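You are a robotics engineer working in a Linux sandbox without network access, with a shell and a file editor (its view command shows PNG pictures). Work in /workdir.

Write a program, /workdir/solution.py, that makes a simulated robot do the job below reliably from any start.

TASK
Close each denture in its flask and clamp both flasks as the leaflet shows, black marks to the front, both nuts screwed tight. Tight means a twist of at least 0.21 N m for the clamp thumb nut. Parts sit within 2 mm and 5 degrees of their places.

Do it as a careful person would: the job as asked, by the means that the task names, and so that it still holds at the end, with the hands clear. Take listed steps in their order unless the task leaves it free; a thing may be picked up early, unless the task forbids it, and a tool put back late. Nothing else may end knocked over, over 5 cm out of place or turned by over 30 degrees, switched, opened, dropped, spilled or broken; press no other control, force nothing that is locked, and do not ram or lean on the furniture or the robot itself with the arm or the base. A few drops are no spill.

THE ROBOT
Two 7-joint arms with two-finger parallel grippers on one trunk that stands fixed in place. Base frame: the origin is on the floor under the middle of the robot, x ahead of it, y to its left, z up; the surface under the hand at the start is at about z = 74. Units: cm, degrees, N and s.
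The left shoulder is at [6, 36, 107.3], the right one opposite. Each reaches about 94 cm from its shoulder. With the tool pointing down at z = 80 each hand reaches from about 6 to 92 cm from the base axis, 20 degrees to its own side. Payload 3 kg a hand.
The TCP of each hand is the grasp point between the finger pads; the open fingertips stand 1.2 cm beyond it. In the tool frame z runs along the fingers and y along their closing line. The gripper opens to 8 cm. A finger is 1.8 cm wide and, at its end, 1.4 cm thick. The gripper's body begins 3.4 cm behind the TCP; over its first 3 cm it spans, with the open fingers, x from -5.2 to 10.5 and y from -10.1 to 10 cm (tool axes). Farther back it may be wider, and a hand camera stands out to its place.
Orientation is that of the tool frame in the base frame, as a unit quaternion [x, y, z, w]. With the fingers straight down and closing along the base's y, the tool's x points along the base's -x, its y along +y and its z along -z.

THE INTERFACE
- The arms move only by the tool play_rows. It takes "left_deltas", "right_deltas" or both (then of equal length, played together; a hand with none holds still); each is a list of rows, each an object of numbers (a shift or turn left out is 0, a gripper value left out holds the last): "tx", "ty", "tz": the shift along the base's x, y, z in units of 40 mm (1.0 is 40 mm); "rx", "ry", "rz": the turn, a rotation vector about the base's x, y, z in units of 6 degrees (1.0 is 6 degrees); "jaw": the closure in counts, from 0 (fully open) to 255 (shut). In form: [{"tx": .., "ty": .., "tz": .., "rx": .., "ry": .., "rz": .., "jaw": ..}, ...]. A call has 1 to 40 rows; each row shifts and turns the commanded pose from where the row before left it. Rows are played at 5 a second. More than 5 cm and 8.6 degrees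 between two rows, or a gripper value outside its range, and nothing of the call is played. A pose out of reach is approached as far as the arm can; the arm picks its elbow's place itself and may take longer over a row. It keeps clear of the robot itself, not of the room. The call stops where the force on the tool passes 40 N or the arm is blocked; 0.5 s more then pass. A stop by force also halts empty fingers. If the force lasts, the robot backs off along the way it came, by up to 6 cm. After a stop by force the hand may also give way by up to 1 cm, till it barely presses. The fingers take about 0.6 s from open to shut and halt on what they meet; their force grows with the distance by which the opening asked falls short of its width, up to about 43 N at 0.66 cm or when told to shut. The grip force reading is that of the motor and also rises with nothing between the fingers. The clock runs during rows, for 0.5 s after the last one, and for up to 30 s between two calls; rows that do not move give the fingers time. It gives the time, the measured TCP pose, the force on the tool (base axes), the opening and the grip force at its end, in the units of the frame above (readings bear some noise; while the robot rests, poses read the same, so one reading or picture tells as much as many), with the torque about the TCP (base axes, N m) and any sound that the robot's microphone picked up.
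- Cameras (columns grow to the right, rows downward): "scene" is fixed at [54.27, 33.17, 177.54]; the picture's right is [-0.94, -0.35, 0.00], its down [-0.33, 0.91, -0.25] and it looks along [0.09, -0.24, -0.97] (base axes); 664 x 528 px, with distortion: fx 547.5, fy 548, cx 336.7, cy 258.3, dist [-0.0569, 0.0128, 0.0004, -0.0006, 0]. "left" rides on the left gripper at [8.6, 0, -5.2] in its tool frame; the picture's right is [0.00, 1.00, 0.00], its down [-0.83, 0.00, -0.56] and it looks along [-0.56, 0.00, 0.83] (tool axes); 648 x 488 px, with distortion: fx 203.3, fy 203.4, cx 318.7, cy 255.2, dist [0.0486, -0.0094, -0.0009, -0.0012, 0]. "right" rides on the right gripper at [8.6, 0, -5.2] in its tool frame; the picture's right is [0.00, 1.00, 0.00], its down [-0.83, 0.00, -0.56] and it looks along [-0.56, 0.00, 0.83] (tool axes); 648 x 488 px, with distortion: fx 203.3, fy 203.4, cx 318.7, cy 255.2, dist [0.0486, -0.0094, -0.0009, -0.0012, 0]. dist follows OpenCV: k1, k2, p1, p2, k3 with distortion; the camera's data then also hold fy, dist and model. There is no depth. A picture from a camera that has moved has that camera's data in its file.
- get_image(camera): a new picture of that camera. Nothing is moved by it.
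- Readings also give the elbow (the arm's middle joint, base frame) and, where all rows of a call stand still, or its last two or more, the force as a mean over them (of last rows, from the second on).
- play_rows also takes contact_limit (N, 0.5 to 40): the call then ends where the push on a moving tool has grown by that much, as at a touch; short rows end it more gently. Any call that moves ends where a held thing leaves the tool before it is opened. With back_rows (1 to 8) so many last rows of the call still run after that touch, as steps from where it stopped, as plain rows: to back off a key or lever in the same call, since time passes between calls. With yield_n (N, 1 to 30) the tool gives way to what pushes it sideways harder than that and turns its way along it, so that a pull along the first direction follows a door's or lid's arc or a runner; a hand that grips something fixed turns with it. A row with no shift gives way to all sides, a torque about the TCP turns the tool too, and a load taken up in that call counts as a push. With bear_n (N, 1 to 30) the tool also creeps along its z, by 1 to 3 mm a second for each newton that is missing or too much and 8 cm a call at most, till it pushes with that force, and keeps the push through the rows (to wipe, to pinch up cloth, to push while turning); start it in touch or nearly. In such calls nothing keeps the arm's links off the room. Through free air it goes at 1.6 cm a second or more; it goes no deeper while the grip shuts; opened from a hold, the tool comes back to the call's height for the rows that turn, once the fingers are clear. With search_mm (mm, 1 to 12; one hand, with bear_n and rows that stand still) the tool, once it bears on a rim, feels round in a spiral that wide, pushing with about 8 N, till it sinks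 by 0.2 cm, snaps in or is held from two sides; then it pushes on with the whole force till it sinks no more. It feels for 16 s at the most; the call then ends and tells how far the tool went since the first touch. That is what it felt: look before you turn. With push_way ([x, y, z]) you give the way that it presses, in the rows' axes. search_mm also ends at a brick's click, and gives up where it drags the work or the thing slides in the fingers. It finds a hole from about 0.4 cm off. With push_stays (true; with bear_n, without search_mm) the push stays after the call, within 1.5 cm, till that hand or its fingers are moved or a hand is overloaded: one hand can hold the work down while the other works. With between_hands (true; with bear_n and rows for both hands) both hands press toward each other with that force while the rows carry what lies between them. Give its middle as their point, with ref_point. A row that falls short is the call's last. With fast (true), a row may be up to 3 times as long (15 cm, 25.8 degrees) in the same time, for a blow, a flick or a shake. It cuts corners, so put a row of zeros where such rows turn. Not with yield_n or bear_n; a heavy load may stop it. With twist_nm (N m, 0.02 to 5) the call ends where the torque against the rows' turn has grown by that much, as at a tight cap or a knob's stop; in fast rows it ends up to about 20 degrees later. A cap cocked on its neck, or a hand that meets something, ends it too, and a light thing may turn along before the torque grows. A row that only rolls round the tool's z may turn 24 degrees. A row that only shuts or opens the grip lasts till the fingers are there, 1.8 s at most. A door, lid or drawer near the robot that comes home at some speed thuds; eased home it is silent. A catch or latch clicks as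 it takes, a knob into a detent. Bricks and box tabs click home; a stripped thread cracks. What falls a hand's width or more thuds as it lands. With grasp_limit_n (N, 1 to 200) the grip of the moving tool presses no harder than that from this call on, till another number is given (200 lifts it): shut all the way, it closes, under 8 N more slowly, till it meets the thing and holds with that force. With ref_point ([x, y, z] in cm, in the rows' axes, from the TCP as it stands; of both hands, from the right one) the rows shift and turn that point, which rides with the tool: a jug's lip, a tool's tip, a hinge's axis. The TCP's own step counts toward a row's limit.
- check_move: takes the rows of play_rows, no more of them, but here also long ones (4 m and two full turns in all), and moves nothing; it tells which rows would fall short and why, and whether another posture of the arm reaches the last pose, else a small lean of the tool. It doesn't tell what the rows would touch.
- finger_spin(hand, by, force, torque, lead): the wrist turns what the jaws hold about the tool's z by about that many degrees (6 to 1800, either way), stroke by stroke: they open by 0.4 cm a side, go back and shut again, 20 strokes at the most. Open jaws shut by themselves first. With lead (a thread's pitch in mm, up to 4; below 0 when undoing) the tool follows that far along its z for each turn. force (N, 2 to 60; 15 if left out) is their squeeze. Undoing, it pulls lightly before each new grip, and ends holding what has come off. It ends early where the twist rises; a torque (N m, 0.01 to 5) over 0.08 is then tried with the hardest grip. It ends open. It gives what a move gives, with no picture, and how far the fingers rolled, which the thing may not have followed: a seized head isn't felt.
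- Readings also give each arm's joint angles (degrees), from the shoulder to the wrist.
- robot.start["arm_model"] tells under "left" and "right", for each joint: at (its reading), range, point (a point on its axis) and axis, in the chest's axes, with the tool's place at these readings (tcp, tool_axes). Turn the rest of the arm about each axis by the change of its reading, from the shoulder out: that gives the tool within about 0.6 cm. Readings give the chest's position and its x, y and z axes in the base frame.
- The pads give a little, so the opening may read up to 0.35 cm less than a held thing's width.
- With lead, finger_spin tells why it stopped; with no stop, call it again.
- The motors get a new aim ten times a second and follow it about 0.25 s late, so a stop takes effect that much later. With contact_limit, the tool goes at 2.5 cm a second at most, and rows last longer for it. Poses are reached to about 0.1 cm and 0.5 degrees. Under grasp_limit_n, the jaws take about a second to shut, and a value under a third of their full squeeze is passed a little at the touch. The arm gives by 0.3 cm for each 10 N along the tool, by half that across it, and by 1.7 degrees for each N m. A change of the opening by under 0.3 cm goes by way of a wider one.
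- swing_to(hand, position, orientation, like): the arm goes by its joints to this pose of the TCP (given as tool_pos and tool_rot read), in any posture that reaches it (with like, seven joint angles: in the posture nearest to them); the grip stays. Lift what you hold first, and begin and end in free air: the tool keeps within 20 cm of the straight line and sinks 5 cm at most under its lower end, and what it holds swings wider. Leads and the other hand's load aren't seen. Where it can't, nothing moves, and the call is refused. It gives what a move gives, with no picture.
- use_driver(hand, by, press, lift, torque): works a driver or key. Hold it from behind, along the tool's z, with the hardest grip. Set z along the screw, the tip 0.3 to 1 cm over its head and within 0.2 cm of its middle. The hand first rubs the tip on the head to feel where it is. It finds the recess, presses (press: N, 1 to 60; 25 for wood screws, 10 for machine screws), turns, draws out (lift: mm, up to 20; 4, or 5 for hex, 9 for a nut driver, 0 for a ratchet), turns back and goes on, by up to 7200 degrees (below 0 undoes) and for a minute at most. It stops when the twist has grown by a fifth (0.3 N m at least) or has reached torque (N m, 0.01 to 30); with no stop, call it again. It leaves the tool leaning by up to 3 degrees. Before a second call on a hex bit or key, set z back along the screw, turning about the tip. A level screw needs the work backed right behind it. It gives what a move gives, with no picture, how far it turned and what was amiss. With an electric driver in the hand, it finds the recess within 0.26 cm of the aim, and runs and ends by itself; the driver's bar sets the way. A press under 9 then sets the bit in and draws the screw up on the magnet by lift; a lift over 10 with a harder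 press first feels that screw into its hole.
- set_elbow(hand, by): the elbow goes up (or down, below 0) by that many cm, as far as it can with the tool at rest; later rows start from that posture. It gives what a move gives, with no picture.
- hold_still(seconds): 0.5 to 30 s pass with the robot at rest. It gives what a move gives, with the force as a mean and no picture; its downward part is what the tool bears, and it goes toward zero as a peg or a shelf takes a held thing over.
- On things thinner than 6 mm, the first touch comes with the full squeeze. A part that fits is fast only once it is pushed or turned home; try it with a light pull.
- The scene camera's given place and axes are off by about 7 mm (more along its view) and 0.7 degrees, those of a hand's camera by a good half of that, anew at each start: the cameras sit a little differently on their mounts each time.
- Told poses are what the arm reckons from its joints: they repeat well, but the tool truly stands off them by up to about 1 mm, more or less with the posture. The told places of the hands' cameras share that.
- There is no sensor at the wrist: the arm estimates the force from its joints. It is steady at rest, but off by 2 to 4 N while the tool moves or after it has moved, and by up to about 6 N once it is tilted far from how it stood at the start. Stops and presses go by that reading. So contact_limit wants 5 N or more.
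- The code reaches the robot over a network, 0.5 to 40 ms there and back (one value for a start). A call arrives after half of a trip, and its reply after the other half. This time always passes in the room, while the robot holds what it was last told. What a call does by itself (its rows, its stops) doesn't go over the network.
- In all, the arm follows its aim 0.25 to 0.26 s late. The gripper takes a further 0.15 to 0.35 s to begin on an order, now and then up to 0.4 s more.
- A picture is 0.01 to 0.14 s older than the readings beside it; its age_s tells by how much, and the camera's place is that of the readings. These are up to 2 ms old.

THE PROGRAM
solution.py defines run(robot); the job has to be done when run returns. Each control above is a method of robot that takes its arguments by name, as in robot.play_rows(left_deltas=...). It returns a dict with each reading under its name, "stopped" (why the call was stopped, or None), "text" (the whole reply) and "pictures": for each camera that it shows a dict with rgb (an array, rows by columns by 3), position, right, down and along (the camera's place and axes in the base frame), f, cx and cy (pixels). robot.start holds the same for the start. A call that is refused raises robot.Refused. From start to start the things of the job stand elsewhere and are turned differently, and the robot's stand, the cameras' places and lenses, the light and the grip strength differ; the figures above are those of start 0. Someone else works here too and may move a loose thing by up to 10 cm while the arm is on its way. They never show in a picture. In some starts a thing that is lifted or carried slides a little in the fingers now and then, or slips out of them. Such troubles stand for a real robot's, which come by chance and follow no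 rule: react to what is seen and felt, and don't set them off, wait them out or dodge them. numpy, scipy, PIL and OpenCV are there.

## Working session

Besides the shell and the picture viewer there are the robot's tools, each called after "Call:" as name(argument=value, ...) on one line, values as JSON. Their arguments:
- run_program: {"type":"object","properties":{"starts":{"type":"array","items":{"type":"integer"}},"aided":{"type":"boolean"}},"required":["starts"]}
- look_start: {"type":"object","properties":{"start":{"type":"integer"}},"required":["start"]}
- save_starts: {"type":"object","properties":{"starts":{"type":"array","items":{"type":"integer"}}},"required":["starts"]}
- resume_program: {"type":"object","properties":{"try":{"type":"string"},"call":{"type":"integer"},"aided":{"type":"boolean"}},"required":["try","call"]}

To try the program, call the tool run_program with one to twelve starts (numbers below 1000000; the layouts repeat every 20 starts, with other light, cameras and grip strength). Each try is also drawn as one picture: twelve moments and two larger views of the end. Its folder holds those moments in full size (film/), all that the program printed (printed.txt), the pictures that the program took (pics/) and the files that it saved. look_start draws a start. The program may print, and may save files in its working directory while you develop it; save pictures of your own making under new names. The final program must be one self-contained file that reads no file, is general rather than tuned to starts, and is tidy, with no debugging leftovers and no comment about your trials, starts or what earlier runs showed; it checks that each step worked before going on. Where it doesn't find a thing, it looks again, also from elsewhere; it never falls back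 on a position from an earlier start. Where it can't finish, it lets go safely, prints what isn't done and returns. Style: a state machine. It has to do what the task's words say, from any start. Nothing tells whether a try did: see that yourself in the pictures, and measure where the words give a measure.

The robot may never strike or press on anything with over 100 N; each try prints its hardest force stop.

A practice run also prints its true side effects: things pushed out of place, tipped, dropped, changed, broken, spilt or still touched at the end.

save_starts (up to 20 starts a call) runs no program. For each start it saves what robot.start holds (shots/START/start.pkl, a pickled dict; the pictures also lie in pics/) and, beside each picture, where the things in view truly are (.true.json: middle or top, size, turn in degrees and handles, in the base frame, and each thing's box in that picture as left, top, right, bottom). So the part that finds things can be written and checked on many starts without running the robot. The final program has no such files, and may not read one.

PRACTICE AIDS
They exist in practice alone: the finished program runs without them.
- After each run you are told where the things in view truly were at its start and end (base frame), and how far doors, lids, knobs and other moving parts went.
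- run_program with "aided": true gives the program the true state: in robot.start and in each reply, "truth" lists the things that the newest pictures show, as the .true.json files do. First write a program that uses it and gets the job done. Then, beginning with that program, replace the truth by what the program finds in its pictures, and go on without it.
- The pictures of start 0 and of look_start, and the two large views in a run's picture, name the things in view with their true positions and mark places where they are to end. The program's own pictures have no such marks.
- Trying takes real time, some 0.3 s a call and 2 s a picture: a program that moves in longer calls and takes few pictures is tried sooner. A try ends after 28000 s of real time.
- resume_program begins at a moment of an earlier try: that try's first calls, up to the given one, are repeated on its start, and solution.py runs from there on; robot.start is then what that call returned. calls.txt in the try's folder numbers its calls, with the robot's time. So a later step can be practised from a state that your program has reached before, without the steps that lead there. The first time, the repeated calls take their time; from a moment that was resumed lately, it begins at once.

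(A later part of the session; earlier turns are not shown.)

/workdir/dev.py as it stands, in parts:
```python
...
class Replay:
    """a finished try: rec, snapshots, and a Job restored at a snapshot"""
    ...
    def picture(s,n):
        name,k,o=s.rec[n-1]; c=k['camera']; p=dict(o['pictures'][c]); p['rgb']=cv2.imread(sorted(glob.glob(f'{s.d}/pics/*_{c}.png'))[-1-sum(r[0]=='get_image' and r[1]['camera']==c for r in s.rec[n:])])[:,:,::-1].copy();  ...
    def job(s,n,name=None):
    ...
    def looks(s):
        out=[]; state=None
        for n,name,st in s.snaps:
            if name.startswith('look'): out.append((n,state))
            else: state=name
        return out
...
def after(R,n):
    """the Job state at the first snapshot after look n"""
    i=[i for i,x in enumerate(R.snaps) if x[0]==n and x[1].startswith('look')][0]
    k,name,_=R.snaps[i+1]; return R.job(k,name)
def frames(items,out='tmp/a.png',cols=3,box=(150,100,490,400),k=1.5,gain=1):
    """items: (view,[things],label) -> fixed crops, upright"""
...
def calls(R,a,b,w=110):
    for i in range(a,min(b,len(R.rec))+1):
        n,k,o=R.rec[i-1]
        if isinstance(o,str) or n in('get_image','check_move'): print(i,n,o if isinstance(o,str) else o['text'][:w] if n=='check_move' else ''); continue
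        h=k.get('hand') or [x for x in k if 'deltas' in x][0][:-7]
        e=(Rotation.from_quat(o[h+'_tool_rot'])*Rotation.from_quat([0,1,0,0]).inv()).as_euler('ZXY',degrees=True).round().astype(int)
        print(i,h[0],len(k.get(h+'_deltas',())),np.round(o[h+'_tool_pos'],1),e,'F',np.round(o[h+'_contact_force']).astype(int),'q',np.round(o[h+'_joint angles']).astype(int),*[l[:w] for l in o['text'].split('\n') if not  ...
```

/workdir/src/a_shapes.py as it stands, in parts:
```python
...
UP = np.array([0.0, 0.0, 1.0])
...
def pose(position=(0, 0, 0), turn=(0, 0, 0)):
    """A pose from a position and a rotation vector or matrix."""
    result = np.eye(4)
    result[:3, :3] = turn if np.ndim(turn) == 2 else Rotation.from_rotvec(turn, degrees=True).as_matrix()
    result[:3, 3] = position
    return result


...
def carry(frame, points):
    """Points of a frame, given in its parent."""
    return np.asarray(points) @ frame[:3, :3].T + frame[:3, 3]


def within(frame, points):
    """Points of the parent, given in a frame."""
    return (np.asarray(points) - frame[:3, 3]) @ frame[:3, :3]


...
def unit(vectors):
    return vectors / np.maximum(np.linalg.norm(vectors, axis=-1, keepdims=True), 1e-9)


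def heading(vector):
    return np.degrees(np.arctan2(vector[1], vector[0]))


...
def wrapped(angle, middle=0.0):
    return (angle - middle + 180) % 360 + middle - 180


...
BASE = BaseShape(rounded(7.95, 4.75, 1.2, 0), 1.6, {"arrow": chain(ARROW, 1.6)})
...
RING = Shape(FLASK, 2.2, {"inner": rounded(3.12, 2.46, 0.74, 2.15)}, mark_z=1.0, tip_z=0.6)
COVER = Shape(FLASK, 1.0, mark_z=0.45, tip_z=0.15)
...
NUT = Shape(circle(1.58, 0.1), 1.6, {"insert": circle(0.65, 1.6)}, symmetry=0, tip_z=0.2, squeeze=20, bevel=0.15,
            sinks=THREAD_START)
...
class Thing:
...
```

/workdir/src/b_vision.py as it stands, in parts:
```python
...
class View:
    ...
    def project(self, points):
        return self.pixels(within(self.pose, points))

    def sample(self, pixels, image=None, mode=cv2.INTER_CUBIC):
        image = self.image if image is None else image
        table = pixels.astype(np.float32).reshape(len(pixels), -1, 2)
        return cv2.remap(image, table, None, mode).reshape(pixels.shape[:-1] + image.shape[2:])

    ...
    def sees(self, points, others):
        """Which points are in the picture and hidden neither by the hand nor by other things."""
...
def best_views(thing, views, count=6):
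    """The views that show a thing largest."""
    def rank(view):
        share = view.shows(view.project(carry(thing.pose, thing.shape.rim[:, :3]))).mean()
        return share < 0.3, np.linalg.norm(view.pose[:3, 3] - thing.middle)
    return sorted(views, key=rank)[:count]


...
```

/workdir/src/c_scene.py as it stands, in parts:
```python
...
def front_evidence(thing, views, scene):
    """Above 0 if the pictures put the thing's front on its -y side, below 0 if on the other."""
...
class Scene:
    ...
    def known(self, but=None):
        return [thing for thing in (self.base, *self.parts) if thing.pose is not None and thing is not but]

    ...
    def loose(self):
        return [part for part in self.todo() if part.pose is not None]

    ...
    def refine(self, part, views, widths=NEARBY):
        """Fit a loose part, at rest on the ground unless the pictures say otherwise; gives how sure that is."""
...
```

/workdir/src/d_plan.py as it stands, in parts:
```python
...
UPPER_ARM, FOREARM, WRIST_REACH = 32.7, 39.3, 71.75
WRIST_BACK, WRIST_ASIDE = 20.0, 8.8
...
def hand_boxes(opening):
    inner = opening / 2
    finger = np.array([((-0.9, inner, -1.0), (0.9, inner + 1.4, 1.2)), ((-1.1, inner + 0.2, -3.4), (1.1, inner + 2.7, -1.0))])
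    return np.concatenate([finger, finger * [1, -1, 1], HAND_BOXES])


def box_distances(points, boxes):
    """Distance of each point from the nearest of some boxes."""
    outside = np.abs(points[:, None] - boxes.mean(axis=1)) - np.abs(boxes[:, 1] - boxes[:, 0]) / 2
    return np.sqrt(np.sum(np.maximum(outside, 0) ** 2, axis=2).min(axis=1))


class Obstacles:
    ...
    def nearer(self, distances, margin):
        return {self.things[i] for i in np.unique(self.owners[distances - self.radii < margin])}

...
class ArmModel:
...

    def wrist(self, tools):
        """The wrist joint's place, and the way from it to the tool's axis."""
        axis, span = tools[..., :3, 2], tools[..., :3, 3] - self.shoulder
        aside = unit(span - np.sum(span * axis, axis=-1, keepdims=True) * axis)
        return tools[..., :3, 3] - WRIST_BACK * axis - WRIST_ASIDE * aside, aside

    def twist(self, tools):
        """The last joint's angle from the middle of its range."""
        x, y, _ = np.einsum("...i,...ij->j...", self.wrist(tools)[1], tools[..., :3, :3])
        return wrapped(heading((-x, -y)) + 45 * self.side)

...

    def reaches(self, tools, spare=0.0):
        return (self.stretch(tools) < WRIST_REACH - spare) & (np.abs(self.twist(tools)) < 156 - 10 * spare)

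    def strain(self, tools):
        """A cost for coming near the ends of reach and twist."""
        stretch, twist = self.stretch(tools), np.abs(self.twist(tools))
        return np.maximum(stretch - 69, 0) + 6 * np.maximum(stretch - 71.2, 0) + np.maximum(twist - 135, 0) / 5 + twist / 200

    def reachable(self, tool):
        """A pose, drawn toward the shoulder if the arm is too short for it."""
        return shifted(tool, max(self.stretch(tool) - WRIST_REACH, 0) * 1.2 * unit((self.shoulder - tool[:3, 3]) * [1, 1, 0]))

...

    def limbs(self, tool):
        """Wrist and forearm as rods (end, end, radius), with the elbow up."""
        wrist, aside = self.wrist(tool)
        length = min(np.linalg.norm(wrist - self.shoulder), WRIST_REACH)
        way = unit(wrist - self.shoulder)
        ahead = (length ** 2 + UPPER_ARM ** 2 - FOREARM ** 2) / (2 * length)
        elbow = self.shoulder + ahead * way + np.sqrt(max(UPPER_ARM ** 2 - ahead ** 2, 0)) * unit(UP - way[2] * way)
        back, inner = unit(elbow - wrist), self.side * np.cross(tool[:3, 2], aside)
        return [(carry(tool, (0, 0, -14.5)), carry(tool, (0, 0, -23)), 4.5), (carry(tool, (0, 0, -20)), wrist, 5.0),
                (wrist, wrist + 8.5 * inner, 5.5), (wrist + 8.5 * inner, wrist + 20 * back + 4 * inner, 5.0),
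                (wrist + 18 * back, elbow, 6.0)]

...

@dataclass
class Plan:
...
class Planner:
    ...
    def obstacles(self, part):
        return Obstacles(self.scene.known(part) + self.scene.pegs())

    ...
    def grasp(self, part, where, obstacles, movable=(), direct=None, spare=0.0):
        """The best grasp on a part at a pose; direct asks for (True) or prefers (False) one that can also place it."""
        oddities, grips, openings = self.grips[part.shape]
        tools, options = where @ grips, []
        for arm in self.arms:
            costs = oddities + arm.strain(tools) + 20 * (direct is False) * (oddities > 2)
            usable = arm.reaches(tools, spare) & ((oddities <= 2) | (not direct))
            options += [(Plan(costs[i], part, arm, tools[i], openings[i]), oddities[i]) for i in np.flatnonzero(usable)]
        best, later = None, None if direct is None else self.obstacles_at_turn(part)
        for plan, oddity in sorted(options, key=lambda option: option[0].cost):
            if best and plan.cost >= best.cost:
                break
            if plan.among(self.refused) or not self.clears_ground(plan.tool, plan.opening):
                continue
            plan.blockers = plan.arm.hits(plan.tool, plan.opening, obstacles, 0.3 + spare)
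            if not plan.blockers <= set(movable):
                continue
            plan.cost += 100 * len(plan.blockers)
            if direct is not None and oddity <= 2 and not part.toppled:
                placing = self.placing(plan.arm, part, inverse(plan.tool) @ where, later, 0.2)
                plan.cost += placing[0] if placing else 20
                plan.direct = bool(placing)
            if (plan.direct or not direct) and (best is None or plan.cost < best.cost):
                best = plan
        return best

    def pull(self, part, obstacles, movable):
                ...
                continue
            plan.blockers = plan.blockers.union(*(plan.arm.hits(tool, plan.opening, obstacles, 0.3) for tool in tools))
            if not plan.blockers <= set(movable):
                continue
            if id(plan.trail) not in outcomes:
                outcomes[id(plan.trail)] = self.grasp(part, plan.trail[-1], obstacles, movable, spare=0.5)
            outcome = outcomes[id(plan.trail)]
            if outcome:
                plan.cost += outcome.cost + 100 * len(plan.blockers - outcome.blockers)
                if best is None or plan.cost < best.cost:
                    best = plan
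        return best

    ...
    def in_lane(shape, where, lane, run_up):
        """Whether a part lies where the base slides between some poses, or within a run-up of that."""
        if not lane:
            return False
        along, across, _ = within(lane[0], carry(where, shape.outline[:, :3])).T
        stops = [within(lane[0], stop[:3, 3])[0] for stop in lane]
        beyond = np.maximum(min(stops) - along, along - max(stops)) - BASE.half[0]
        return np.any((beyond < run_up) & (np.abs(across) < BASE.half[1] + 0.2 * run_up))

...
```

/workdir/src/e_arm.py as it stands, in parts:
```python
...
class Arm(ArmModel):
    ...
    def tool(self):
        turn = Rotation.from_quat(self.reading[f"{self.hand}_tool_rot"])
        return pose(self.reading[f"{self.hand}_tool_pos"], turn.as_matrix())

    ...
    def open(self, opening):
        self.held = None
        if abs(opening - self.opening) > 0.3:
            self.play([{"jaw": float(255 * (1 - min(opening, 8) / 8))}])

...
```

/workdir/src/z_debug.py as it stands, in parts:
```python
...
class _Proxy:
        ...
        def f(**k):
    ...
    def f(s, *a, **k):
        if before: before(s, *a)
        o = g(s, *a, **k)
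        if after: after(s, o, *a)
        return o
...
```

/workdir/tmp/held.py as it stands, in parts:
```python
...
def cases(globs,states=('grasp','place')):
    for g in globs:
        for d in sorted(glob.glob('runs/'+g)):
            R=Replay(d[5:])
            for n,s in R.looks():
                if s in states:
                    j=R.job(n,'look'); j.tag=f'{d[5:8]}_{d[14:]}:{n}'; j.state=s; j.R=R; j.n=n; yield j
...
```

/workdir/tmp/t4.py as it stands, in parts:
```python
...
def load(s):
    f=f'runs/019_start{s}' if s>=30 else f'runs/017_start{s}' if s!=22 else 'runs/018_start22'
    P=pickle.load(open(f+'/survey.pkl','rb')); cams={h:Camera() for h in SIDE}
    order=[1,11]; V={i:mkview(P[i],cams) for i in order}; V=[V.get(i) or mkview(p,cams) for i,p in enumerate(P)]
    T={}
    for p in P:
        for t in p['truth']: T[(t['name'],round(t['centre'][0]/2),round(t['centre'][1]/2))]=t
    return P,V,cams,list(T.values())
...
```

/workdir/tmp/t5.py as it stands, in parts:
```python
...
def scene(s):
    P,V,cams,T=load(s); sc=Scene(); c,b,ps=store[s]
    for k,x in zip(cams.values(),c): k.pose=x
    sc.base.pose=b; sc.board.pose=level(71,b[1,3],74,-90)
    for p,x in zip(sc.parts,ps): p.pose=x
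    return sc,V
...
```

```bash
cd /workdir && cat > tmp/a.py <<'E'
from tmp.ed import ed
ed('d', ("    def twist(self, tools):", '        """The last joint'), '''    def forearm(self, wrist, bow=12):
        """The forearm's way where it meets the wrist (or, without its bow, from the elbow, which stays up and a bit out)."""
        length = np.clip(np.linalg.norm(wrist - self.shoulder, axis=-1, keepdims=True), 20, WRIST_REACH)
        way = unit(wrist - self.shoulder)
        up = across(UP + 0.23 * self.side * np.cross(UP, way), way)
        dip = np.arccos((length ** 2 + FOREARM ** 2 - UPPER_ARM ** 2) / (2 * length * FOREARM)) + np.radians(bow)
        return np.cos(dip) * way - np.sin(dip) * up

    def bend(self, tools):
        """The sine of the tool's angle under the forearm; below 0 the wrist would have to flip over."""
        return np.sum(tools[..., :3, 2] * across(-UP, self.forearm(self.wrist(tools)[0])), axis=-1)

    def twist(self, tools):
''',
"""        axis, span = tools[..., :3, 2], tools[..., :3, 3] - self.shoulder
        aside = unit(span - np.sum(span * axis, axis=-1, keepdims=True) * axis)
        return tools[..., :3, 3] - WRIST_BACK * axis - WRIST_ASIDE * aside, aside
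""", """        axis, tip = tools[..., :3, 2], tools[..., :3, 3]
        aside = across(tip - self.shoulder, axis)
        for _ in range(rounds):
            aside = unit(aside + across(self.forearm(tip - WRIST_BACK * axis - WRIST_ASIDE * aside), axis))
        return tip - WRIST_BACK * axis - WRIST_ASIDE * aside, aside
""",
'''    def wrist(self, tools):
        """The wrist joint's place, and the way from it to the tool's axis."""''',
'''    def wrist(self, tools, rounds=0):
        """The wrist joint's place and the way from it to the tool's axis: for a straight arm, refined for a bent one."""''',
("    def reaches(self", "    def reachable"), '''    def reaches(self, tools, spare=0.0):
        return ((self.stretch(tools) < WRIST_REACH - spare) & (np.abs(self.twist(tools)) < 156 - 10 * spare)
                & (self.bend(tools) > spare / 5 - 0.05))

    def strain(self, tools):
        """A cost for coming near the ends of reach, twist and bend."""
        stretch, twist = self.stretch(tools), np.abs(self.twist(tools))
        excesses = (stretch - 69, 6 * (stretch - 71.2), (twist - 135) / 5, twist / 200, 20 * (0.25 - self.bend(tools)))
        return np.maximum(excesses, 0).sum(axis=0)

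''',
("    def limbs(self", "@dataclass"), '''    def limb_distances(self, tool, points):
        """Distance of each point from wrist and forearm, taken as rods."""
        wrist, aside = self.wrist(tool, 3)
        back, inner = -self.forearm(wrist, 0), self.side * np.cross(tool[:3, 2], aside)
        rods = [(carry(tool, (0, 0, -14.5)), carry(tool, (0, 0, -23)), 4.5), (carry(tool, (0, 0, -20)), wrist, 5.0),
                (wrist, wrist + 8 * inner, 6.0), (wrist + 8.5 * inner, wrist + 20 * back + 4 * inner, 5.0),
                (wrist + 18 * back, wrist + FOREARM * back, 6.0)]
        distances = np.inf
        for a, b, radius in rods:
            share = np.clip((points - a) @ (b - a) / np.sum((b - a) ** 2), 0, 1)
            distances = np.minimum(distances, np.linalg.norm(points - a - share[:, None] * (b - a), axis=1) - radius)
        return distances

    def hits(self, tool, opening, obstacles, margin):
        """The things that hand or arm would come too near."""
        distances = box_distances(within(tool, obstacles.points), hand_boxes(opening))
        return obstacles.nearer(np.minimum(distances, self.limb_distances(tool, obstacles.points)), margin)

    def crowding(self, tool, obstacles):
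        """A cost for leaving the arm little room, since it picks its elbow's place itself."""
        return 10 * max(2.5 - np.min(self.limb_distances(tool, obstacles.points) - obstacles.radii), 0)


''',
"""            plan.cost += 100 * len(plan.blockers)
""", """            plan.cost += 100 * len(plan.blockers) + plan.arm.crowding(plan.tool, obstacles)
""",
"""                plan.cost += outcome.cost + 100 * len(plan.blockers - outcome.blockers)
""", """                plan.cost += outcome.cost + 100 * len(plan.blockers - outcome.blockers)
                plan.cost += max(plan.arm.crowding(tool, obstacles) for tool in tools)
""",
"along, across, _ = within(lane[0]", "along, aside, _ = within(lane[0]", "(np.abs(across) < BASE", "(np.abs(aside) < BASE")
ed('a', "def heading(vector):", '''def across(vectors, axes):
    """The directions of vectors, once their parts along some axes are taken out."""
    return unit(vectors - np.sum(vectors * axes, axis=-1, keepdims=True) * axes)


def heading(vector):''')
E
./py tmp/a.py
(./py tmp/t7.py 'range(20,40)' > tmp/o7 2>&1 &) ; grep -E "brass flask cover" runs/033_start8/log.txt | head -14 | sed -E 's/ true \[.*//; s/  +/ /g; s/flask //' | cut -c1-150;  ./lg 033_start8 | grep -B5 -m1 "CHECK.*brass cover"
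```

```text
 44 brass cover ERR [ 0.05 0.04 -0.21] yaw -0.1 tilt 10.5/11
 77 CHOOSE brass cover [87.3 3. 74.9] c63 left PULL[-8. 2.1] yrp[165. 3. 40.] [-3.6 0.9 2.6] o0.0 [] f24.5 -> approach
 90 CHOOSE brass cover [82.6 5.5 75.3] c5 left yrp[-51. 0. -12.] [ 0.4 -0. 1.5] o7.4 [] f0.0 -> approach
 237 CHOOSE brass cover [83.7 28. 75.3] c13 left yrp[-180. -0. 0.] [-0.4 -0. 1.3] o7.4 [] direct f0.0 -> approach
 242 CHOOSE brass cover [83.7 28. 75.3] c13 left yrp[-180. -0. 0.] [-0.4 -0. 1.3] o7.4 [] direct f2.4 -> approach
 270 CHECK True brass cover [-0.06 0.05 0.16 0.01 0.01 0.04] ERR [-0.04 0.14 -0.07] yaw 180.0 tilt 0.0/2
 396 CHECK False brass cover [0.08 0.24 0.27 4.72 0.92 0.68] ERR [ 0.04 -0.04 0.03] yaw 179.6 tilt 4.8/2
 396 brass cover ERR [-0.05 0.03 -0.23] yaw 179.0 tilt 0.0/2
 548 CHECK False brass cover [ 0.14 0.19 0.45 3.94 -1.33 -0.06] ERR [ 0.1 -0.07 0.22] yaw -179.2 tilt 4.2/2
 548 brass cover ERR [ 0.1 -0.06 -0.22] yaw -179.5 tilt 0.0/2
 699 CHECK False brass cover [0.05 0.38 0.26 9.01 1.81 0.99] ERR [ 0.13 -0.02 0.02] yaw 180.0 tilt 9.2/2
 699 brass cover ERR [ 0.17 0.17 -0.22] yaw 178.7 tilt 0.0/2
 848 CHECK False brass cover [ 0.09 0. 0.35 0.05 -0.08 1.13] ERR [ 0.08 -0.05 0.12] yaw -179.0 tilt 0.1/2
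 848 MISSING brass cover 0.0
 237 find_front cpu68
 242 CHOOSE brass cover [83.7 28. 75.3] c13 left yrp[-180. -0. 0.] [-0.4 -0. 1.3] o7.4 [] direct f2.4 
 254 hold [-0.45 -0.13 1.28] pitch 0.3 w5.79 s0.81 ERR [-0.05 0.11 0.05] yaw -180.0 tilt 0.4/0
 258 hold [-0.39 -0.08 1.28] pitch 0.1 w5.79 s0.92 ERR [-0.09 0.01 0.05] yaw -179.6 tilt 6.9/7
 263 lower touch=True above=0.67 
 270 CHECK True brass cover [-0.06 0.05 0.16 0.01 0.01 0.04] ERR [-0.04 0.14 -0.07] yaw 180.0 tilt 0.0/2
```

```bash
cd /workdir && ./py - <<'E'
from tmp.held import *
R=Replay('033_start8'); items=[]
for n,s in R.looks():
    if s=='find_front' or 84<n<=90 or n in(270,):
        j=R.job(n,'look'); p=j.plan.part
        if s=='pull': p.pose=after(R,n).plan.part.pose
        e=front_evidence(p,[j.view],j.scene.known(p)); items.append((j.view,[],f'{n} {s} {e:.1f}'))
frames(items[:3],cols=3,box=(170,90,480,360),k=1.4,gain=1.4)
for j in cases(['03[023]*'],('find_front',)):
    p=j.plan.part; t=tr(p,j.view); print(j.tag,p.name,round(p.front,1),round(front_evidence(p,[j.view],j.scene.known(p)),1),round(wrapped(heading(p.pose[:3,0])-t['yaw'])))
E
```

```text
030_0:223 brass flask cover 0.2 3.0 0
030_1:351 silver flask cover 0.0 3.0 0
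030_7:452 silver flask cover 0.4 3.0 0
032_6:318 silver flask cover 1.9 3.0 0
032_9:249 brass flask cover 0.9 3.0 0
033_18:323 silver flask ring 1.4 3.0 0
033_18:364 silver flask cover 1.7 3.0 0
033_19:305 silver flask ring 1.1 3.0 0
033_8:241 brass flask cover 0.0 2.4 -180
```

View /workdir/tmp/a.png

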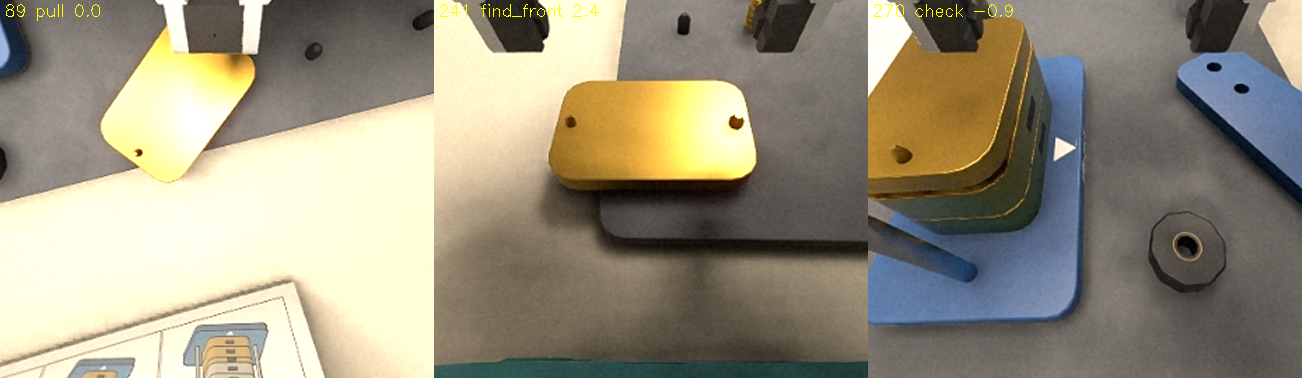

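```bash
cd /workdir; cat > tmp/mk.py <<'E'
from tmp.held import *
XS=np.arange(-2.4,2.41,.2); rows=[]
for j in cases(sys.argv[2:],('find_front','check','survey','park','approach')):
    sc=j.scene; v=j.view
    if j.state=='survey':
        if j.n>46: continue
        k=[x for x in j.R.snaps if x[1]=='choose'][0]; J=j.R.job(k[0],'choose'); sc=J.scene; v.camera=[a for a in J.arms if a.hand==j.arm.hand][0].camera; ps=sc.loose()
    else: ps=[j.plan.part]
    for p in ps:
        if p.shape not in(RING,COVER): continue
        t=tr(p,v)
        if not t or np.linalg.norm(t['centre']-mid(p))>1: continue
        if j.state in('park','approach'): sc.refine(p,[v])
        for side in(-1,1):
            wall=carry(p.pose,[[[x,side*2.9,p.shape.mark_z+z] for x in XS] for z in(-.25,0,.25)]); px=v.project(wall)
            al,up=unit(px[1,14]-px[1,10]),px[2,12]-px[0,12]; h=abs(al[0]*up[1]-al[1]*up[0])
            if h>.8 and side*within(p.pose,v.pose[:3,3])[1]>4 and v.sees(wall[1],sc.known(p)).all():
                rows.append((j.tag,j.state,p.name,h,(side<0)==(abs(wrapped(heading(p.pose[:3,0])-t['yaw']))<90),v.sample(px)))
pickle.dump(rows,open(sys.argv[1],'wb'))
E
./py tmp/mk.py tmp/mk.pkl '03[023]*'; cat tmp/o7; cat > tmp/mk2.py <<'E'
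from dev import *
rows=pickle.load(open('tmp/mk.pkl','rb'))
P=np.array([r[5][1,:,0]/r[5][1,[0,1,2,-3,-2,-1],0].mean() for r in rows if r[4] and r[3]>2]); print(np.median(P,0))
def old(c): r=c[...,0]; return np.min(r[:,10:15].mean(1)/((r[:,0:5].mean(1)+r[:,20:].mean(1))/2))
def new(c): r=c[...,0]; return np.min(r[:,10:15].mean(1)/np.minimum(r[:,3:7].mean(1),r[:,18:22].mean(1)))
def new2(c): r=c[...,0]; return np.min(np.maximum(r[:,9:12].mean(1)/r[:,4:7].mean(1),r[:,13:16].mean(1)/r[:,18:21].mean(1)))
for f in(old,new,new2):
  for grp in ('survey','check','other'):
    sel=[r for r in rows if (r[1]==grp or grp=='other' and r[1] not in('survey','check')) and r[3]>1.3]
    print(f.__name__,grp,*[f"{len(x)} {np.percentile(x,[0,2,10,50,90,98,100])}" for m in(1,0) if (x:=[f(r[5]) for r in sel if r[4]==m])])
E
./py tmp/mk2.py
```

```text
Still running in the background as job /tmp/bash_jobs.1000/d50670224715 (pid 7040).
```

```bash
cd /workdir && cat tmp/o7; ps aux --sort=-%cpu | head -4 | cut -c1-150; free -m | head -2; ./lg 033_start13 | grep -A400 -B3 -m1 "SETBACK" | grep -vE "recover|survey" | head -16; grep "black nut" runs/033_start13/log.txt | grep -o "tilt.*" | uniq | tail -4
```

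```text
20 t46 PULL75 ..ring22 .cover35 .........nut21 .
21 t18 nut4 nut2 PULL62 .......cover24 ..spring36 .spring23 ...
22 t20 SLIDE+15 spring8 denture10 SLIDE-15 ...cover27 ..........
23 t77 cover0 SLIDE-12 bar24 denture0 SLIDE-9 spring9 SLIDE+21 bottom20 ...........nut23 .nut21 .
24 t56 cover0 SLIDE-12 cover9 SLIDE+12 ......ring20 .....nut33 .nut22 .
25 t31 ...cover20 .bottom26 ......spring35 .nut39 .nut22 .
26 t46 ring10 ....bottom20 .......nut35 .nut21 .
27 t106 bottom4 SLIDE-9 PULL50 cover5 SLIDE+9 ...cover20 .....bar33 .spring23 ...nut21 .
28 t42 cover0 SLIDE-9 PULL65 cover4 SLIDE+12 nut12 SLIDE-3 ......ring23 ....spring20 ...
29 t109 bottom0 SLIDE+9 spring5 cover5 SLIDE-21 spring5 SLIDE+12 ..ring28 ..bottom20 ........nut21 .
30 t11 SLIDE+3 spring6 spring24 cover2 SLIDE-3 .............
31 t48 SLIDE+3 bottom23 SLIDE-3 ....bottom22 ...cover56 ....nut25 .nut21 .
32 t86 cover0 SLIDE+12 PULL54 bottom2 SLIDE-12 .denture34 .........spring21 .nut26 ..
33 t52 cover0 SLIDE+6 spring8 SLIDE-6 ....bottom34 ..ring20 ..bar28 ..spring38 .nut24 .nut22 .
USER       PID %CPU %MEM    VSZ   RSS TTY      STAT START   TIME COMMAND
root         1  0.3  0.3  65916 13480 ?        S<Ll 11:22   1:37 /process_api --firecracker-init --addr 0.0.0.0:2024 --max-ws-buffer-size 32768 --bloc
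               total        used        free      shared  buff/cache   available
Mem:            3984         510        2894          13         816        3473
 601 hold [ 0.23 -0. 1.6 ] pitch 8.3 w3.16 s0.73 ERR [ 0.07 0.09 -0. ] yaw 0.0 tilt 3.8/0
 601 park cpu78
 602 play_rows ['heard: thud']
 602 SETBACK the black nut isn't in the fingers as it should be
 610 MOVED clamp thumb nut [[74.0, 2.3, 91.5], [80.7, -4.7, 77.6]] -> [87.8, -8.1, 75.5]
 652 CHECK True black nut [ 0.02 0.02 -0.11 -0.03 -0.07 -7.85] ERR [ 0.01 -0.02 0.02] yaw -0.0 tilt 0.1/0
 652 MISSING black nut 0.0
 698 CHECK True black nut [ 0.04 -0.02 -0.11 -0.01 0. -9.87] ERR [ 0.02 -0.01 0.02] yaw -0.0 tilt 0.0/0
 699 CHOOSE black nut [88.1 -8. 75.2] c33 right yrp[-165. -4. 32.] [-0.4 -0.1 1.6] o4.7 [] f0.0 
 704 SETBACK the black nut isn't where it was
 755 CHECK True black nut [ 0.01 0.01 -0.11 -0.06 -0.05 -8.28] ERR [ 0.02 -0.02 0.02] yaw -0.0 tilt 0.1/0
 755 MISSING black nut 0.0
 807 CHECK True black nut [ 0.04 -0.02 -0.14 -0.01 0.01 -8.18] ERR [ 0.02 -0.01 -0.01] yaw -0.0 tilt 0.0/0
 807 MISSING black nut 0.0
 855 CHECK True black nut [-0.05 -0.03 -0.11 -0.03 -0.04 -4. ] ERR [ 0. -0.01 0.02] yaw -0.0 tilt 0.0/0
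 855 SETBACK there is no way to get at the black nut
tilt 0.1/0 true [74.0, 2.3, 91.5]
tilt 28.7/90 true [87.8, -8.1, 75.5] 0.0
tilt 0.0/0 true [74.0, 2.3, 91.5]
tilt 28.8/90 true [87.8, -8.1, 75.5] 0.0
```

```bash
cd /workdir; ./lg 033_start25 150 | grep -A400 -B2 -m1 "SETBACK the black" | grep -vE "recover|survey" | head -26;  ./lg 033_start18 150 | grep -A1 -B4 "SETBACK" | grep -vE "recover|survey"
```

```text
 578 CHOOSE black nut [ 82. -13.5 75.6] c7 right yrp[56. 0. 0.] [0. 0. 1.4] o4.7 [] direct f0.0 
 589 hold [-0.08 0.08 1.43] pitch 0.9 w3.09 s0.84 ERR [-0. 0.11 -0.05] yaw 0.0 tilt 1.1/0
 590 SETBACK the black nut isn't in the fingers as it should be
 598 MOVED clamp thumb nut [[79.0, -7.2, 75.6], [82.0, -13.5, 77.6]] -> [77.3, -17.0, 75.6]
 640 CHECK True yellow spring [ 0.02 -0.01 0.01 0. 0.01 -0.21] ERR [-0.01 0.03 -0.02] yaw -0.0 tilt 0.0/0
 641 CHOOSE black nut [ 77.3 -17. 75.6] c4 right yrp[71. 0. -0.] [0. 0. 1.4] o4.7 [] direct f0.0 
 652 hold [-0.04 0.07 1.39] pitch 0.4 w3.17 s0.54 ERR [-0.02 0.01 0.01] yaw -0.0 tilt 0.0/180
 655 hold [-0. 0.06 1.39] pitch 0.5 w3.17 s0.55 ERR [0. 0.03 0.07] yaw 0.0 tilt 0.2/180
 658 hold [-0.03 0.07 1.38] pitch 0.5 w3.17 s0.55 ERR [-0.03 0.07 0.01] yaw 0.0 tilt 0.2/180
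 663 finger_spin ['fingers rolled: 360.0', 'strokes: 4']
 666 SETBACK the black nut doesn't seem to sit in its place
 717 SETBACK there is no way to get at the black nut
 763 CHECK True yellow spring [ 0. -0.08 0.04 -0. 0. -0.14] ERR [-0. -0.04 0.01] yaw -0.0 tilt 0.0/0
 763 SETBACK there is no way to get at the black nut
 811 CHECK True yellow spring [-0.01 -0.08 0.06 0. 0. -1.55] ERR [ 0.01 -0.03 0.03] yaw -0.0 tilt 0.0/0
 811 SETBACK there is no way to get at the black nut
 857 CHECK True yellow spring [ 0.03 -0.09 0.06 0. 0. -0.47] ERR [-0. -0.05 0.03] yaw -0.0 tilt 0.0/0
 857 MISSING black nut 0.0
 906 SETBACK there is no way to get at the yellow spring
 955 CHECK True yellow spring [-0.04 -0.04 0. 0.02 -0.01 0.4 ] ERR [ 0.05 -0.08 -0.03] yaw 0.0 tilt 0.0/0
 955 MISSING black nut 0.0
1002 CHECK True yellow spring [ 0. -0.03 0.02 0.01 -0.02 2.16] ERR [ 0.06 -0.1 -0.01] yaw 0.0 tilt 0.0/0
1002 MISSING black nut 0.0
1002 SETBACK there is no way to get at the yellow spring
1048 CHECK True yellow spring [-0.02 -0.03 0.02 0.02 -0.02 2.15] ERR [ 0.06 -0.11 -0.01] yaw 0.0 tilt 0.0/0
1048 MISSING black nut 0.0
 360 CHOOSE silver cover [ 56.2 -27.9 75.3] c6 right yrp[-178. -0. 0.] [0.4 0. 1.3] o6.5 [] direct f1.7 
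 360 find_front cpu66
 365 CHOOSE silver cover [ 56.2 -27.9 75.3] c6 right yrp[-178. -0. 0.] [0.4 0. 1.3] o6.5 [] direct f4.7 
 378 hold [-0.42 0.08 1.27] pitch 0.6 w5.77 s0.72 ERR [-0.11 -0.13 0.03] yaw -0.2 tilt 0.4/0
 379 SETBACK the silver cover isn't in the fingers as it should be
--
 475 hold [-0.29 0.13 1.25] pitch 1.0 w5.77 s0.74 ERR [-0.17 -0.12 0.02] yaw -0.7 tilt 0.9/0
 479 lower touch=True above=0.75 
 486 CHECK True silver cover [-0.11 -0.09 0.01 -0.04 0.06 0.54] ERR [-0.18 -0.07 -0.02] yaw 0.1 tilt 0.1/0
 488 CHOOSE blue press bar [ 61.1 -15.8 75.3] c4 left yrp[-38. -0. 0.] [0.4 0. 1.3] o6.4 [] direct f0.0 
 496 SETBACK the left arm stopped in row 1 (left hand): the force on the tool passed its limit at 40 N (the readings are from after the stop); the com
```

```bash
cd /workdir; ./py - <<'E'
from tmp.held import *
ims=[]
def crop(v,c,label,h=2.6):
    u=v.project(np.array(c,float)); r=h*203/within(v.pose,c)[2]; k=150/r
    im=cv2.warpAffine(np.clip(v.picture['rgb'][:,:,::-1]*1.8,0,255).astype(np.uint8),np.array([[-k,0,150+k*u[0]],[0,-k,150+k*u[1]]]),(300,300),flags=cv2.INTER_CUBIC); cv2.putText(im,label,(3,14),0,.5,(0,255,255)); ims.append(im)
R=Replay('033_start25'); L=R.looks()
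n=[n for n,s in L if s=='approach' and n>578][0]; crop(R.job(n,'look').view,(82,-13.5,75.6),'upright')
n=[n for n,s in L if s=='approach' and n>641][0]; crop(R.job(n,'look').view,(77.3,-17,75.6),'flipped')
V=[R.job(n,'look').view for n,s in L if 590<n<=640]; p=Thing('',NUT,pose=pose((77.3,-17,74.8)))
for v in best_views(p,V,1): crop(v,p.middle,'survey flipped'); crop(v,(79,-7.2,75.6),'survey upright')
R=Replay('033_start13'); L=R.looks(); crop(R.job(704,'look').view,(87.8,-8.1,75.5),'edge')
V=[R.job(n,'look').view for n,s in L if 602<n<=652]; p=Thing('',NUT,pose=pose((87.8,-8.1,74.8)))
for v in best_views(p,V,3): crop(v,p.middle,'survey edge')
cv2.imwrite('tmp/a.png',np.vstack([np.hstack(ims[:4]),np.hstack(ims[4:])]))
R=Replay('033_start18'); calls(R,493,496,40); j=R.job(496,'recover'); print(j.plan.tool[:3,3],[r[2].get('left_width') for r in R.rec[492:496]])
E
grep -E "^ 49[0-6]" runs/033_start18/log.txt | cut -c1-120
```

```text
493 get_image 
494 l 1 [ 60.9 -15.5  78.7] [-38   0   0] F [ 0 -1  0] q [-109  -69  135   67   49   61  -15]
495 l 9 [ 60.9 -15.5  76.1] [-38   0   0] F [1 0 0] q [-111  -72  138   66   48   59  -14]
496 l 1 [ 60.9 -15.5  76. ] [-38   0   0] F [ 2  0 -1] q [-111  -72  138   66   48   59  -14] stopped in row 1 (left hand): the force 
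[ 60.93 -15.49  76.11] [None, 6.39, 6.39, 4.77]
 493   seen ERR [-0.05 -0.04  0.01] yaw 179.8 tilt 0.0/0 true [61.3, -15.7, 75.3]
 495   lower touch=False above=-0.05 F=[1.4, 0.2, 0.1]
 496 SETBACK the left arm stopped in row 1 (left hand): the force on the tool passed its limit at 40 N (the readings are
 496 recover cpu73
```

View /workdir/tmp/a.png

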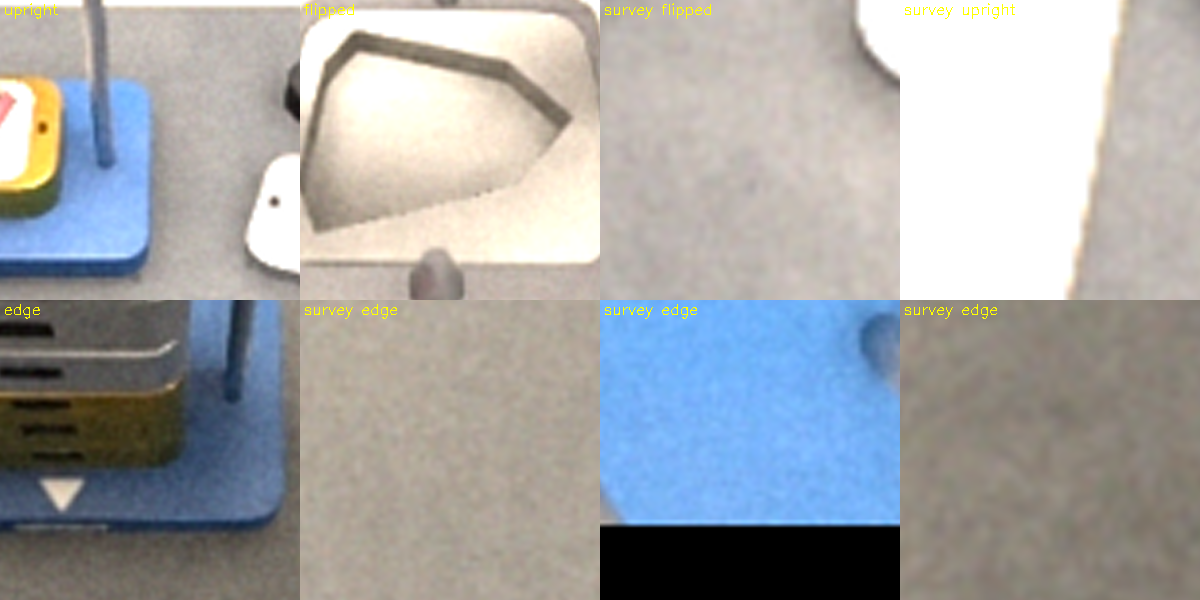

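```bash
cd /workdir; tail -6 tmp/o7; tail -10 /tmp/bash_jobs.1000/d50670224715/stdout; ./py - <<'E'
from dev import *
R=Replay('033_start18'); print([(i+1,r[0],r[2] if isinstance(r[2],str) else np.round(r[2][r[1]['hand']+'_joint angles'])) for i,r in enumerate(R.rec) if r[0]=='swing_to']); calls(R,487,490,30); print(R.rec[486][2]['left_joint angles'], R.rec[495][2]['text'][-330:])
E
```

```text
30 t11 SLIDE+3 spring6 spring24 cover2 SLIDE-3 .............
31 t48 SLIDE+3 bottom23 SLIDE-3 ....bottom22 ...cover56 ....nut25 .nut21 .
32 t86 cover0 SLIDE+12 PULL54 bottom2 SLIDE-12 .denture34 .........spring21 .nut26 ..
33 t52 cover0 SLIDE+6 spring8 SLIDE-6 ....bottom34 ..ring20 ..bar28 ..spring38 .nut24 .nut22 .
34 t61 cover0 denture0 SLIDE-21 spring16 SLIDE+21 ....bottom29 ...cover39 .bar70 ...nut26 .nut22 .
35 t43 .denture20 .......bar33 ..spring42 ..nut20 .
[0.99 0.99 0.99 0.99 0.99 0.99 0.96 0.88 0.64 0.49 0.46 0.46 0.45 0.46 0.46 0.47 0.57 0.83 0.96 1.01 1.01 1.01 1.01 1.01 1.01]
old survey 246 [0.18 0.24 0.31 0.52 0.75 0.81 0.89] 219 [0.78 0.89 0.94 0.99 1.03 1.26 1.3 ]
old check 75 [0.37 0.37 0.4  0.47 0.63 1.02 2.12] 1 [0.96 0.96 0.96 0.96 0.96 0.96 0.96]
old other 8 [0.27 0.27 0.27 0.33 0.42 0.43 0.44] 1 [0.6 0.6 0.6 0.6 0.6 0.6 0.6]
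new survey 246 [0.19 0.25 0.34 0.54 0.79 0.84 0.94] 219 [0.94 0.96 0.97 1.01 1.11 1.56 1.79]
new check 75 [0.4  0.41 0.45 0.53 0.86 1.07 1.76] 1 [1.14 1.14 1.14 1.14 1.14 1.14 1.14]
new other 8 [0.28 0.28 0.29 0.36 0.52 0.53 0.54] 1 [0.84 0.84 0.84 0.84 0.84 0.84 0.84]
new2 survey 246 [0.18 0.25 0.34 0.55 0.79 0.85 0.9 ] 219 [0.93 0.96 0.98 1.   1.07 1.42 1.69]
new2 check 75 [0.41 0.43 0.46 0.53 0.9  1.05 1.86] 1 [1.07 1.07 1.07 1.07 1.07 1.07 1.07]
new2 other 8 [0.28 0.28 0.29 0.36 0.48 0.49 0.5 ] 1 [0.84 0.84 0.84 0.84 0.84 0.84 0.84]
[(528, 'swing_to', array([ -1., -20.,  -4., 145.,  -2.,  55.,  -4.])), (553, 'swing_to', array([  0., -20.,  -6., 145.,  -2.,  55.,  -3.]))]
487 r 16 [ 48.1 -39.9 104. ] [0 0 0] F [-1  0  0] q [-50 -26  42 144  21  58 -22]
488 check_move every row is in reach
489 l 19 [ 60.8 -15.6  81.1] [-38   0   0] F [ 0  1 -1] q [-108  -67  134   68   47   63  -14]
490 l 1 [ 60.8 -15.6  80.6] [-38   0   0] F [-1 -1  0] q [-108  -67  135   68   48   62  -15]
[-65.0, -35.2, 55.3, 142.6, 32.5, 63.5, -31.0]  the tool's z of: [200.0, -130.0]
chest position: [-0.01, 0.0, 107.3]
chest axes: [[1.0, 0.0, 0.0], [0.0, 1.0, 0.0], [0.0, 0.0, 1.0]]
stops so far: 1, the hardest at 40 N
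stopped in row 1 (left hand): the force on the tool passed its limit at 40 N (the readings are from after the stop); the commanded pose is now the measured one
```

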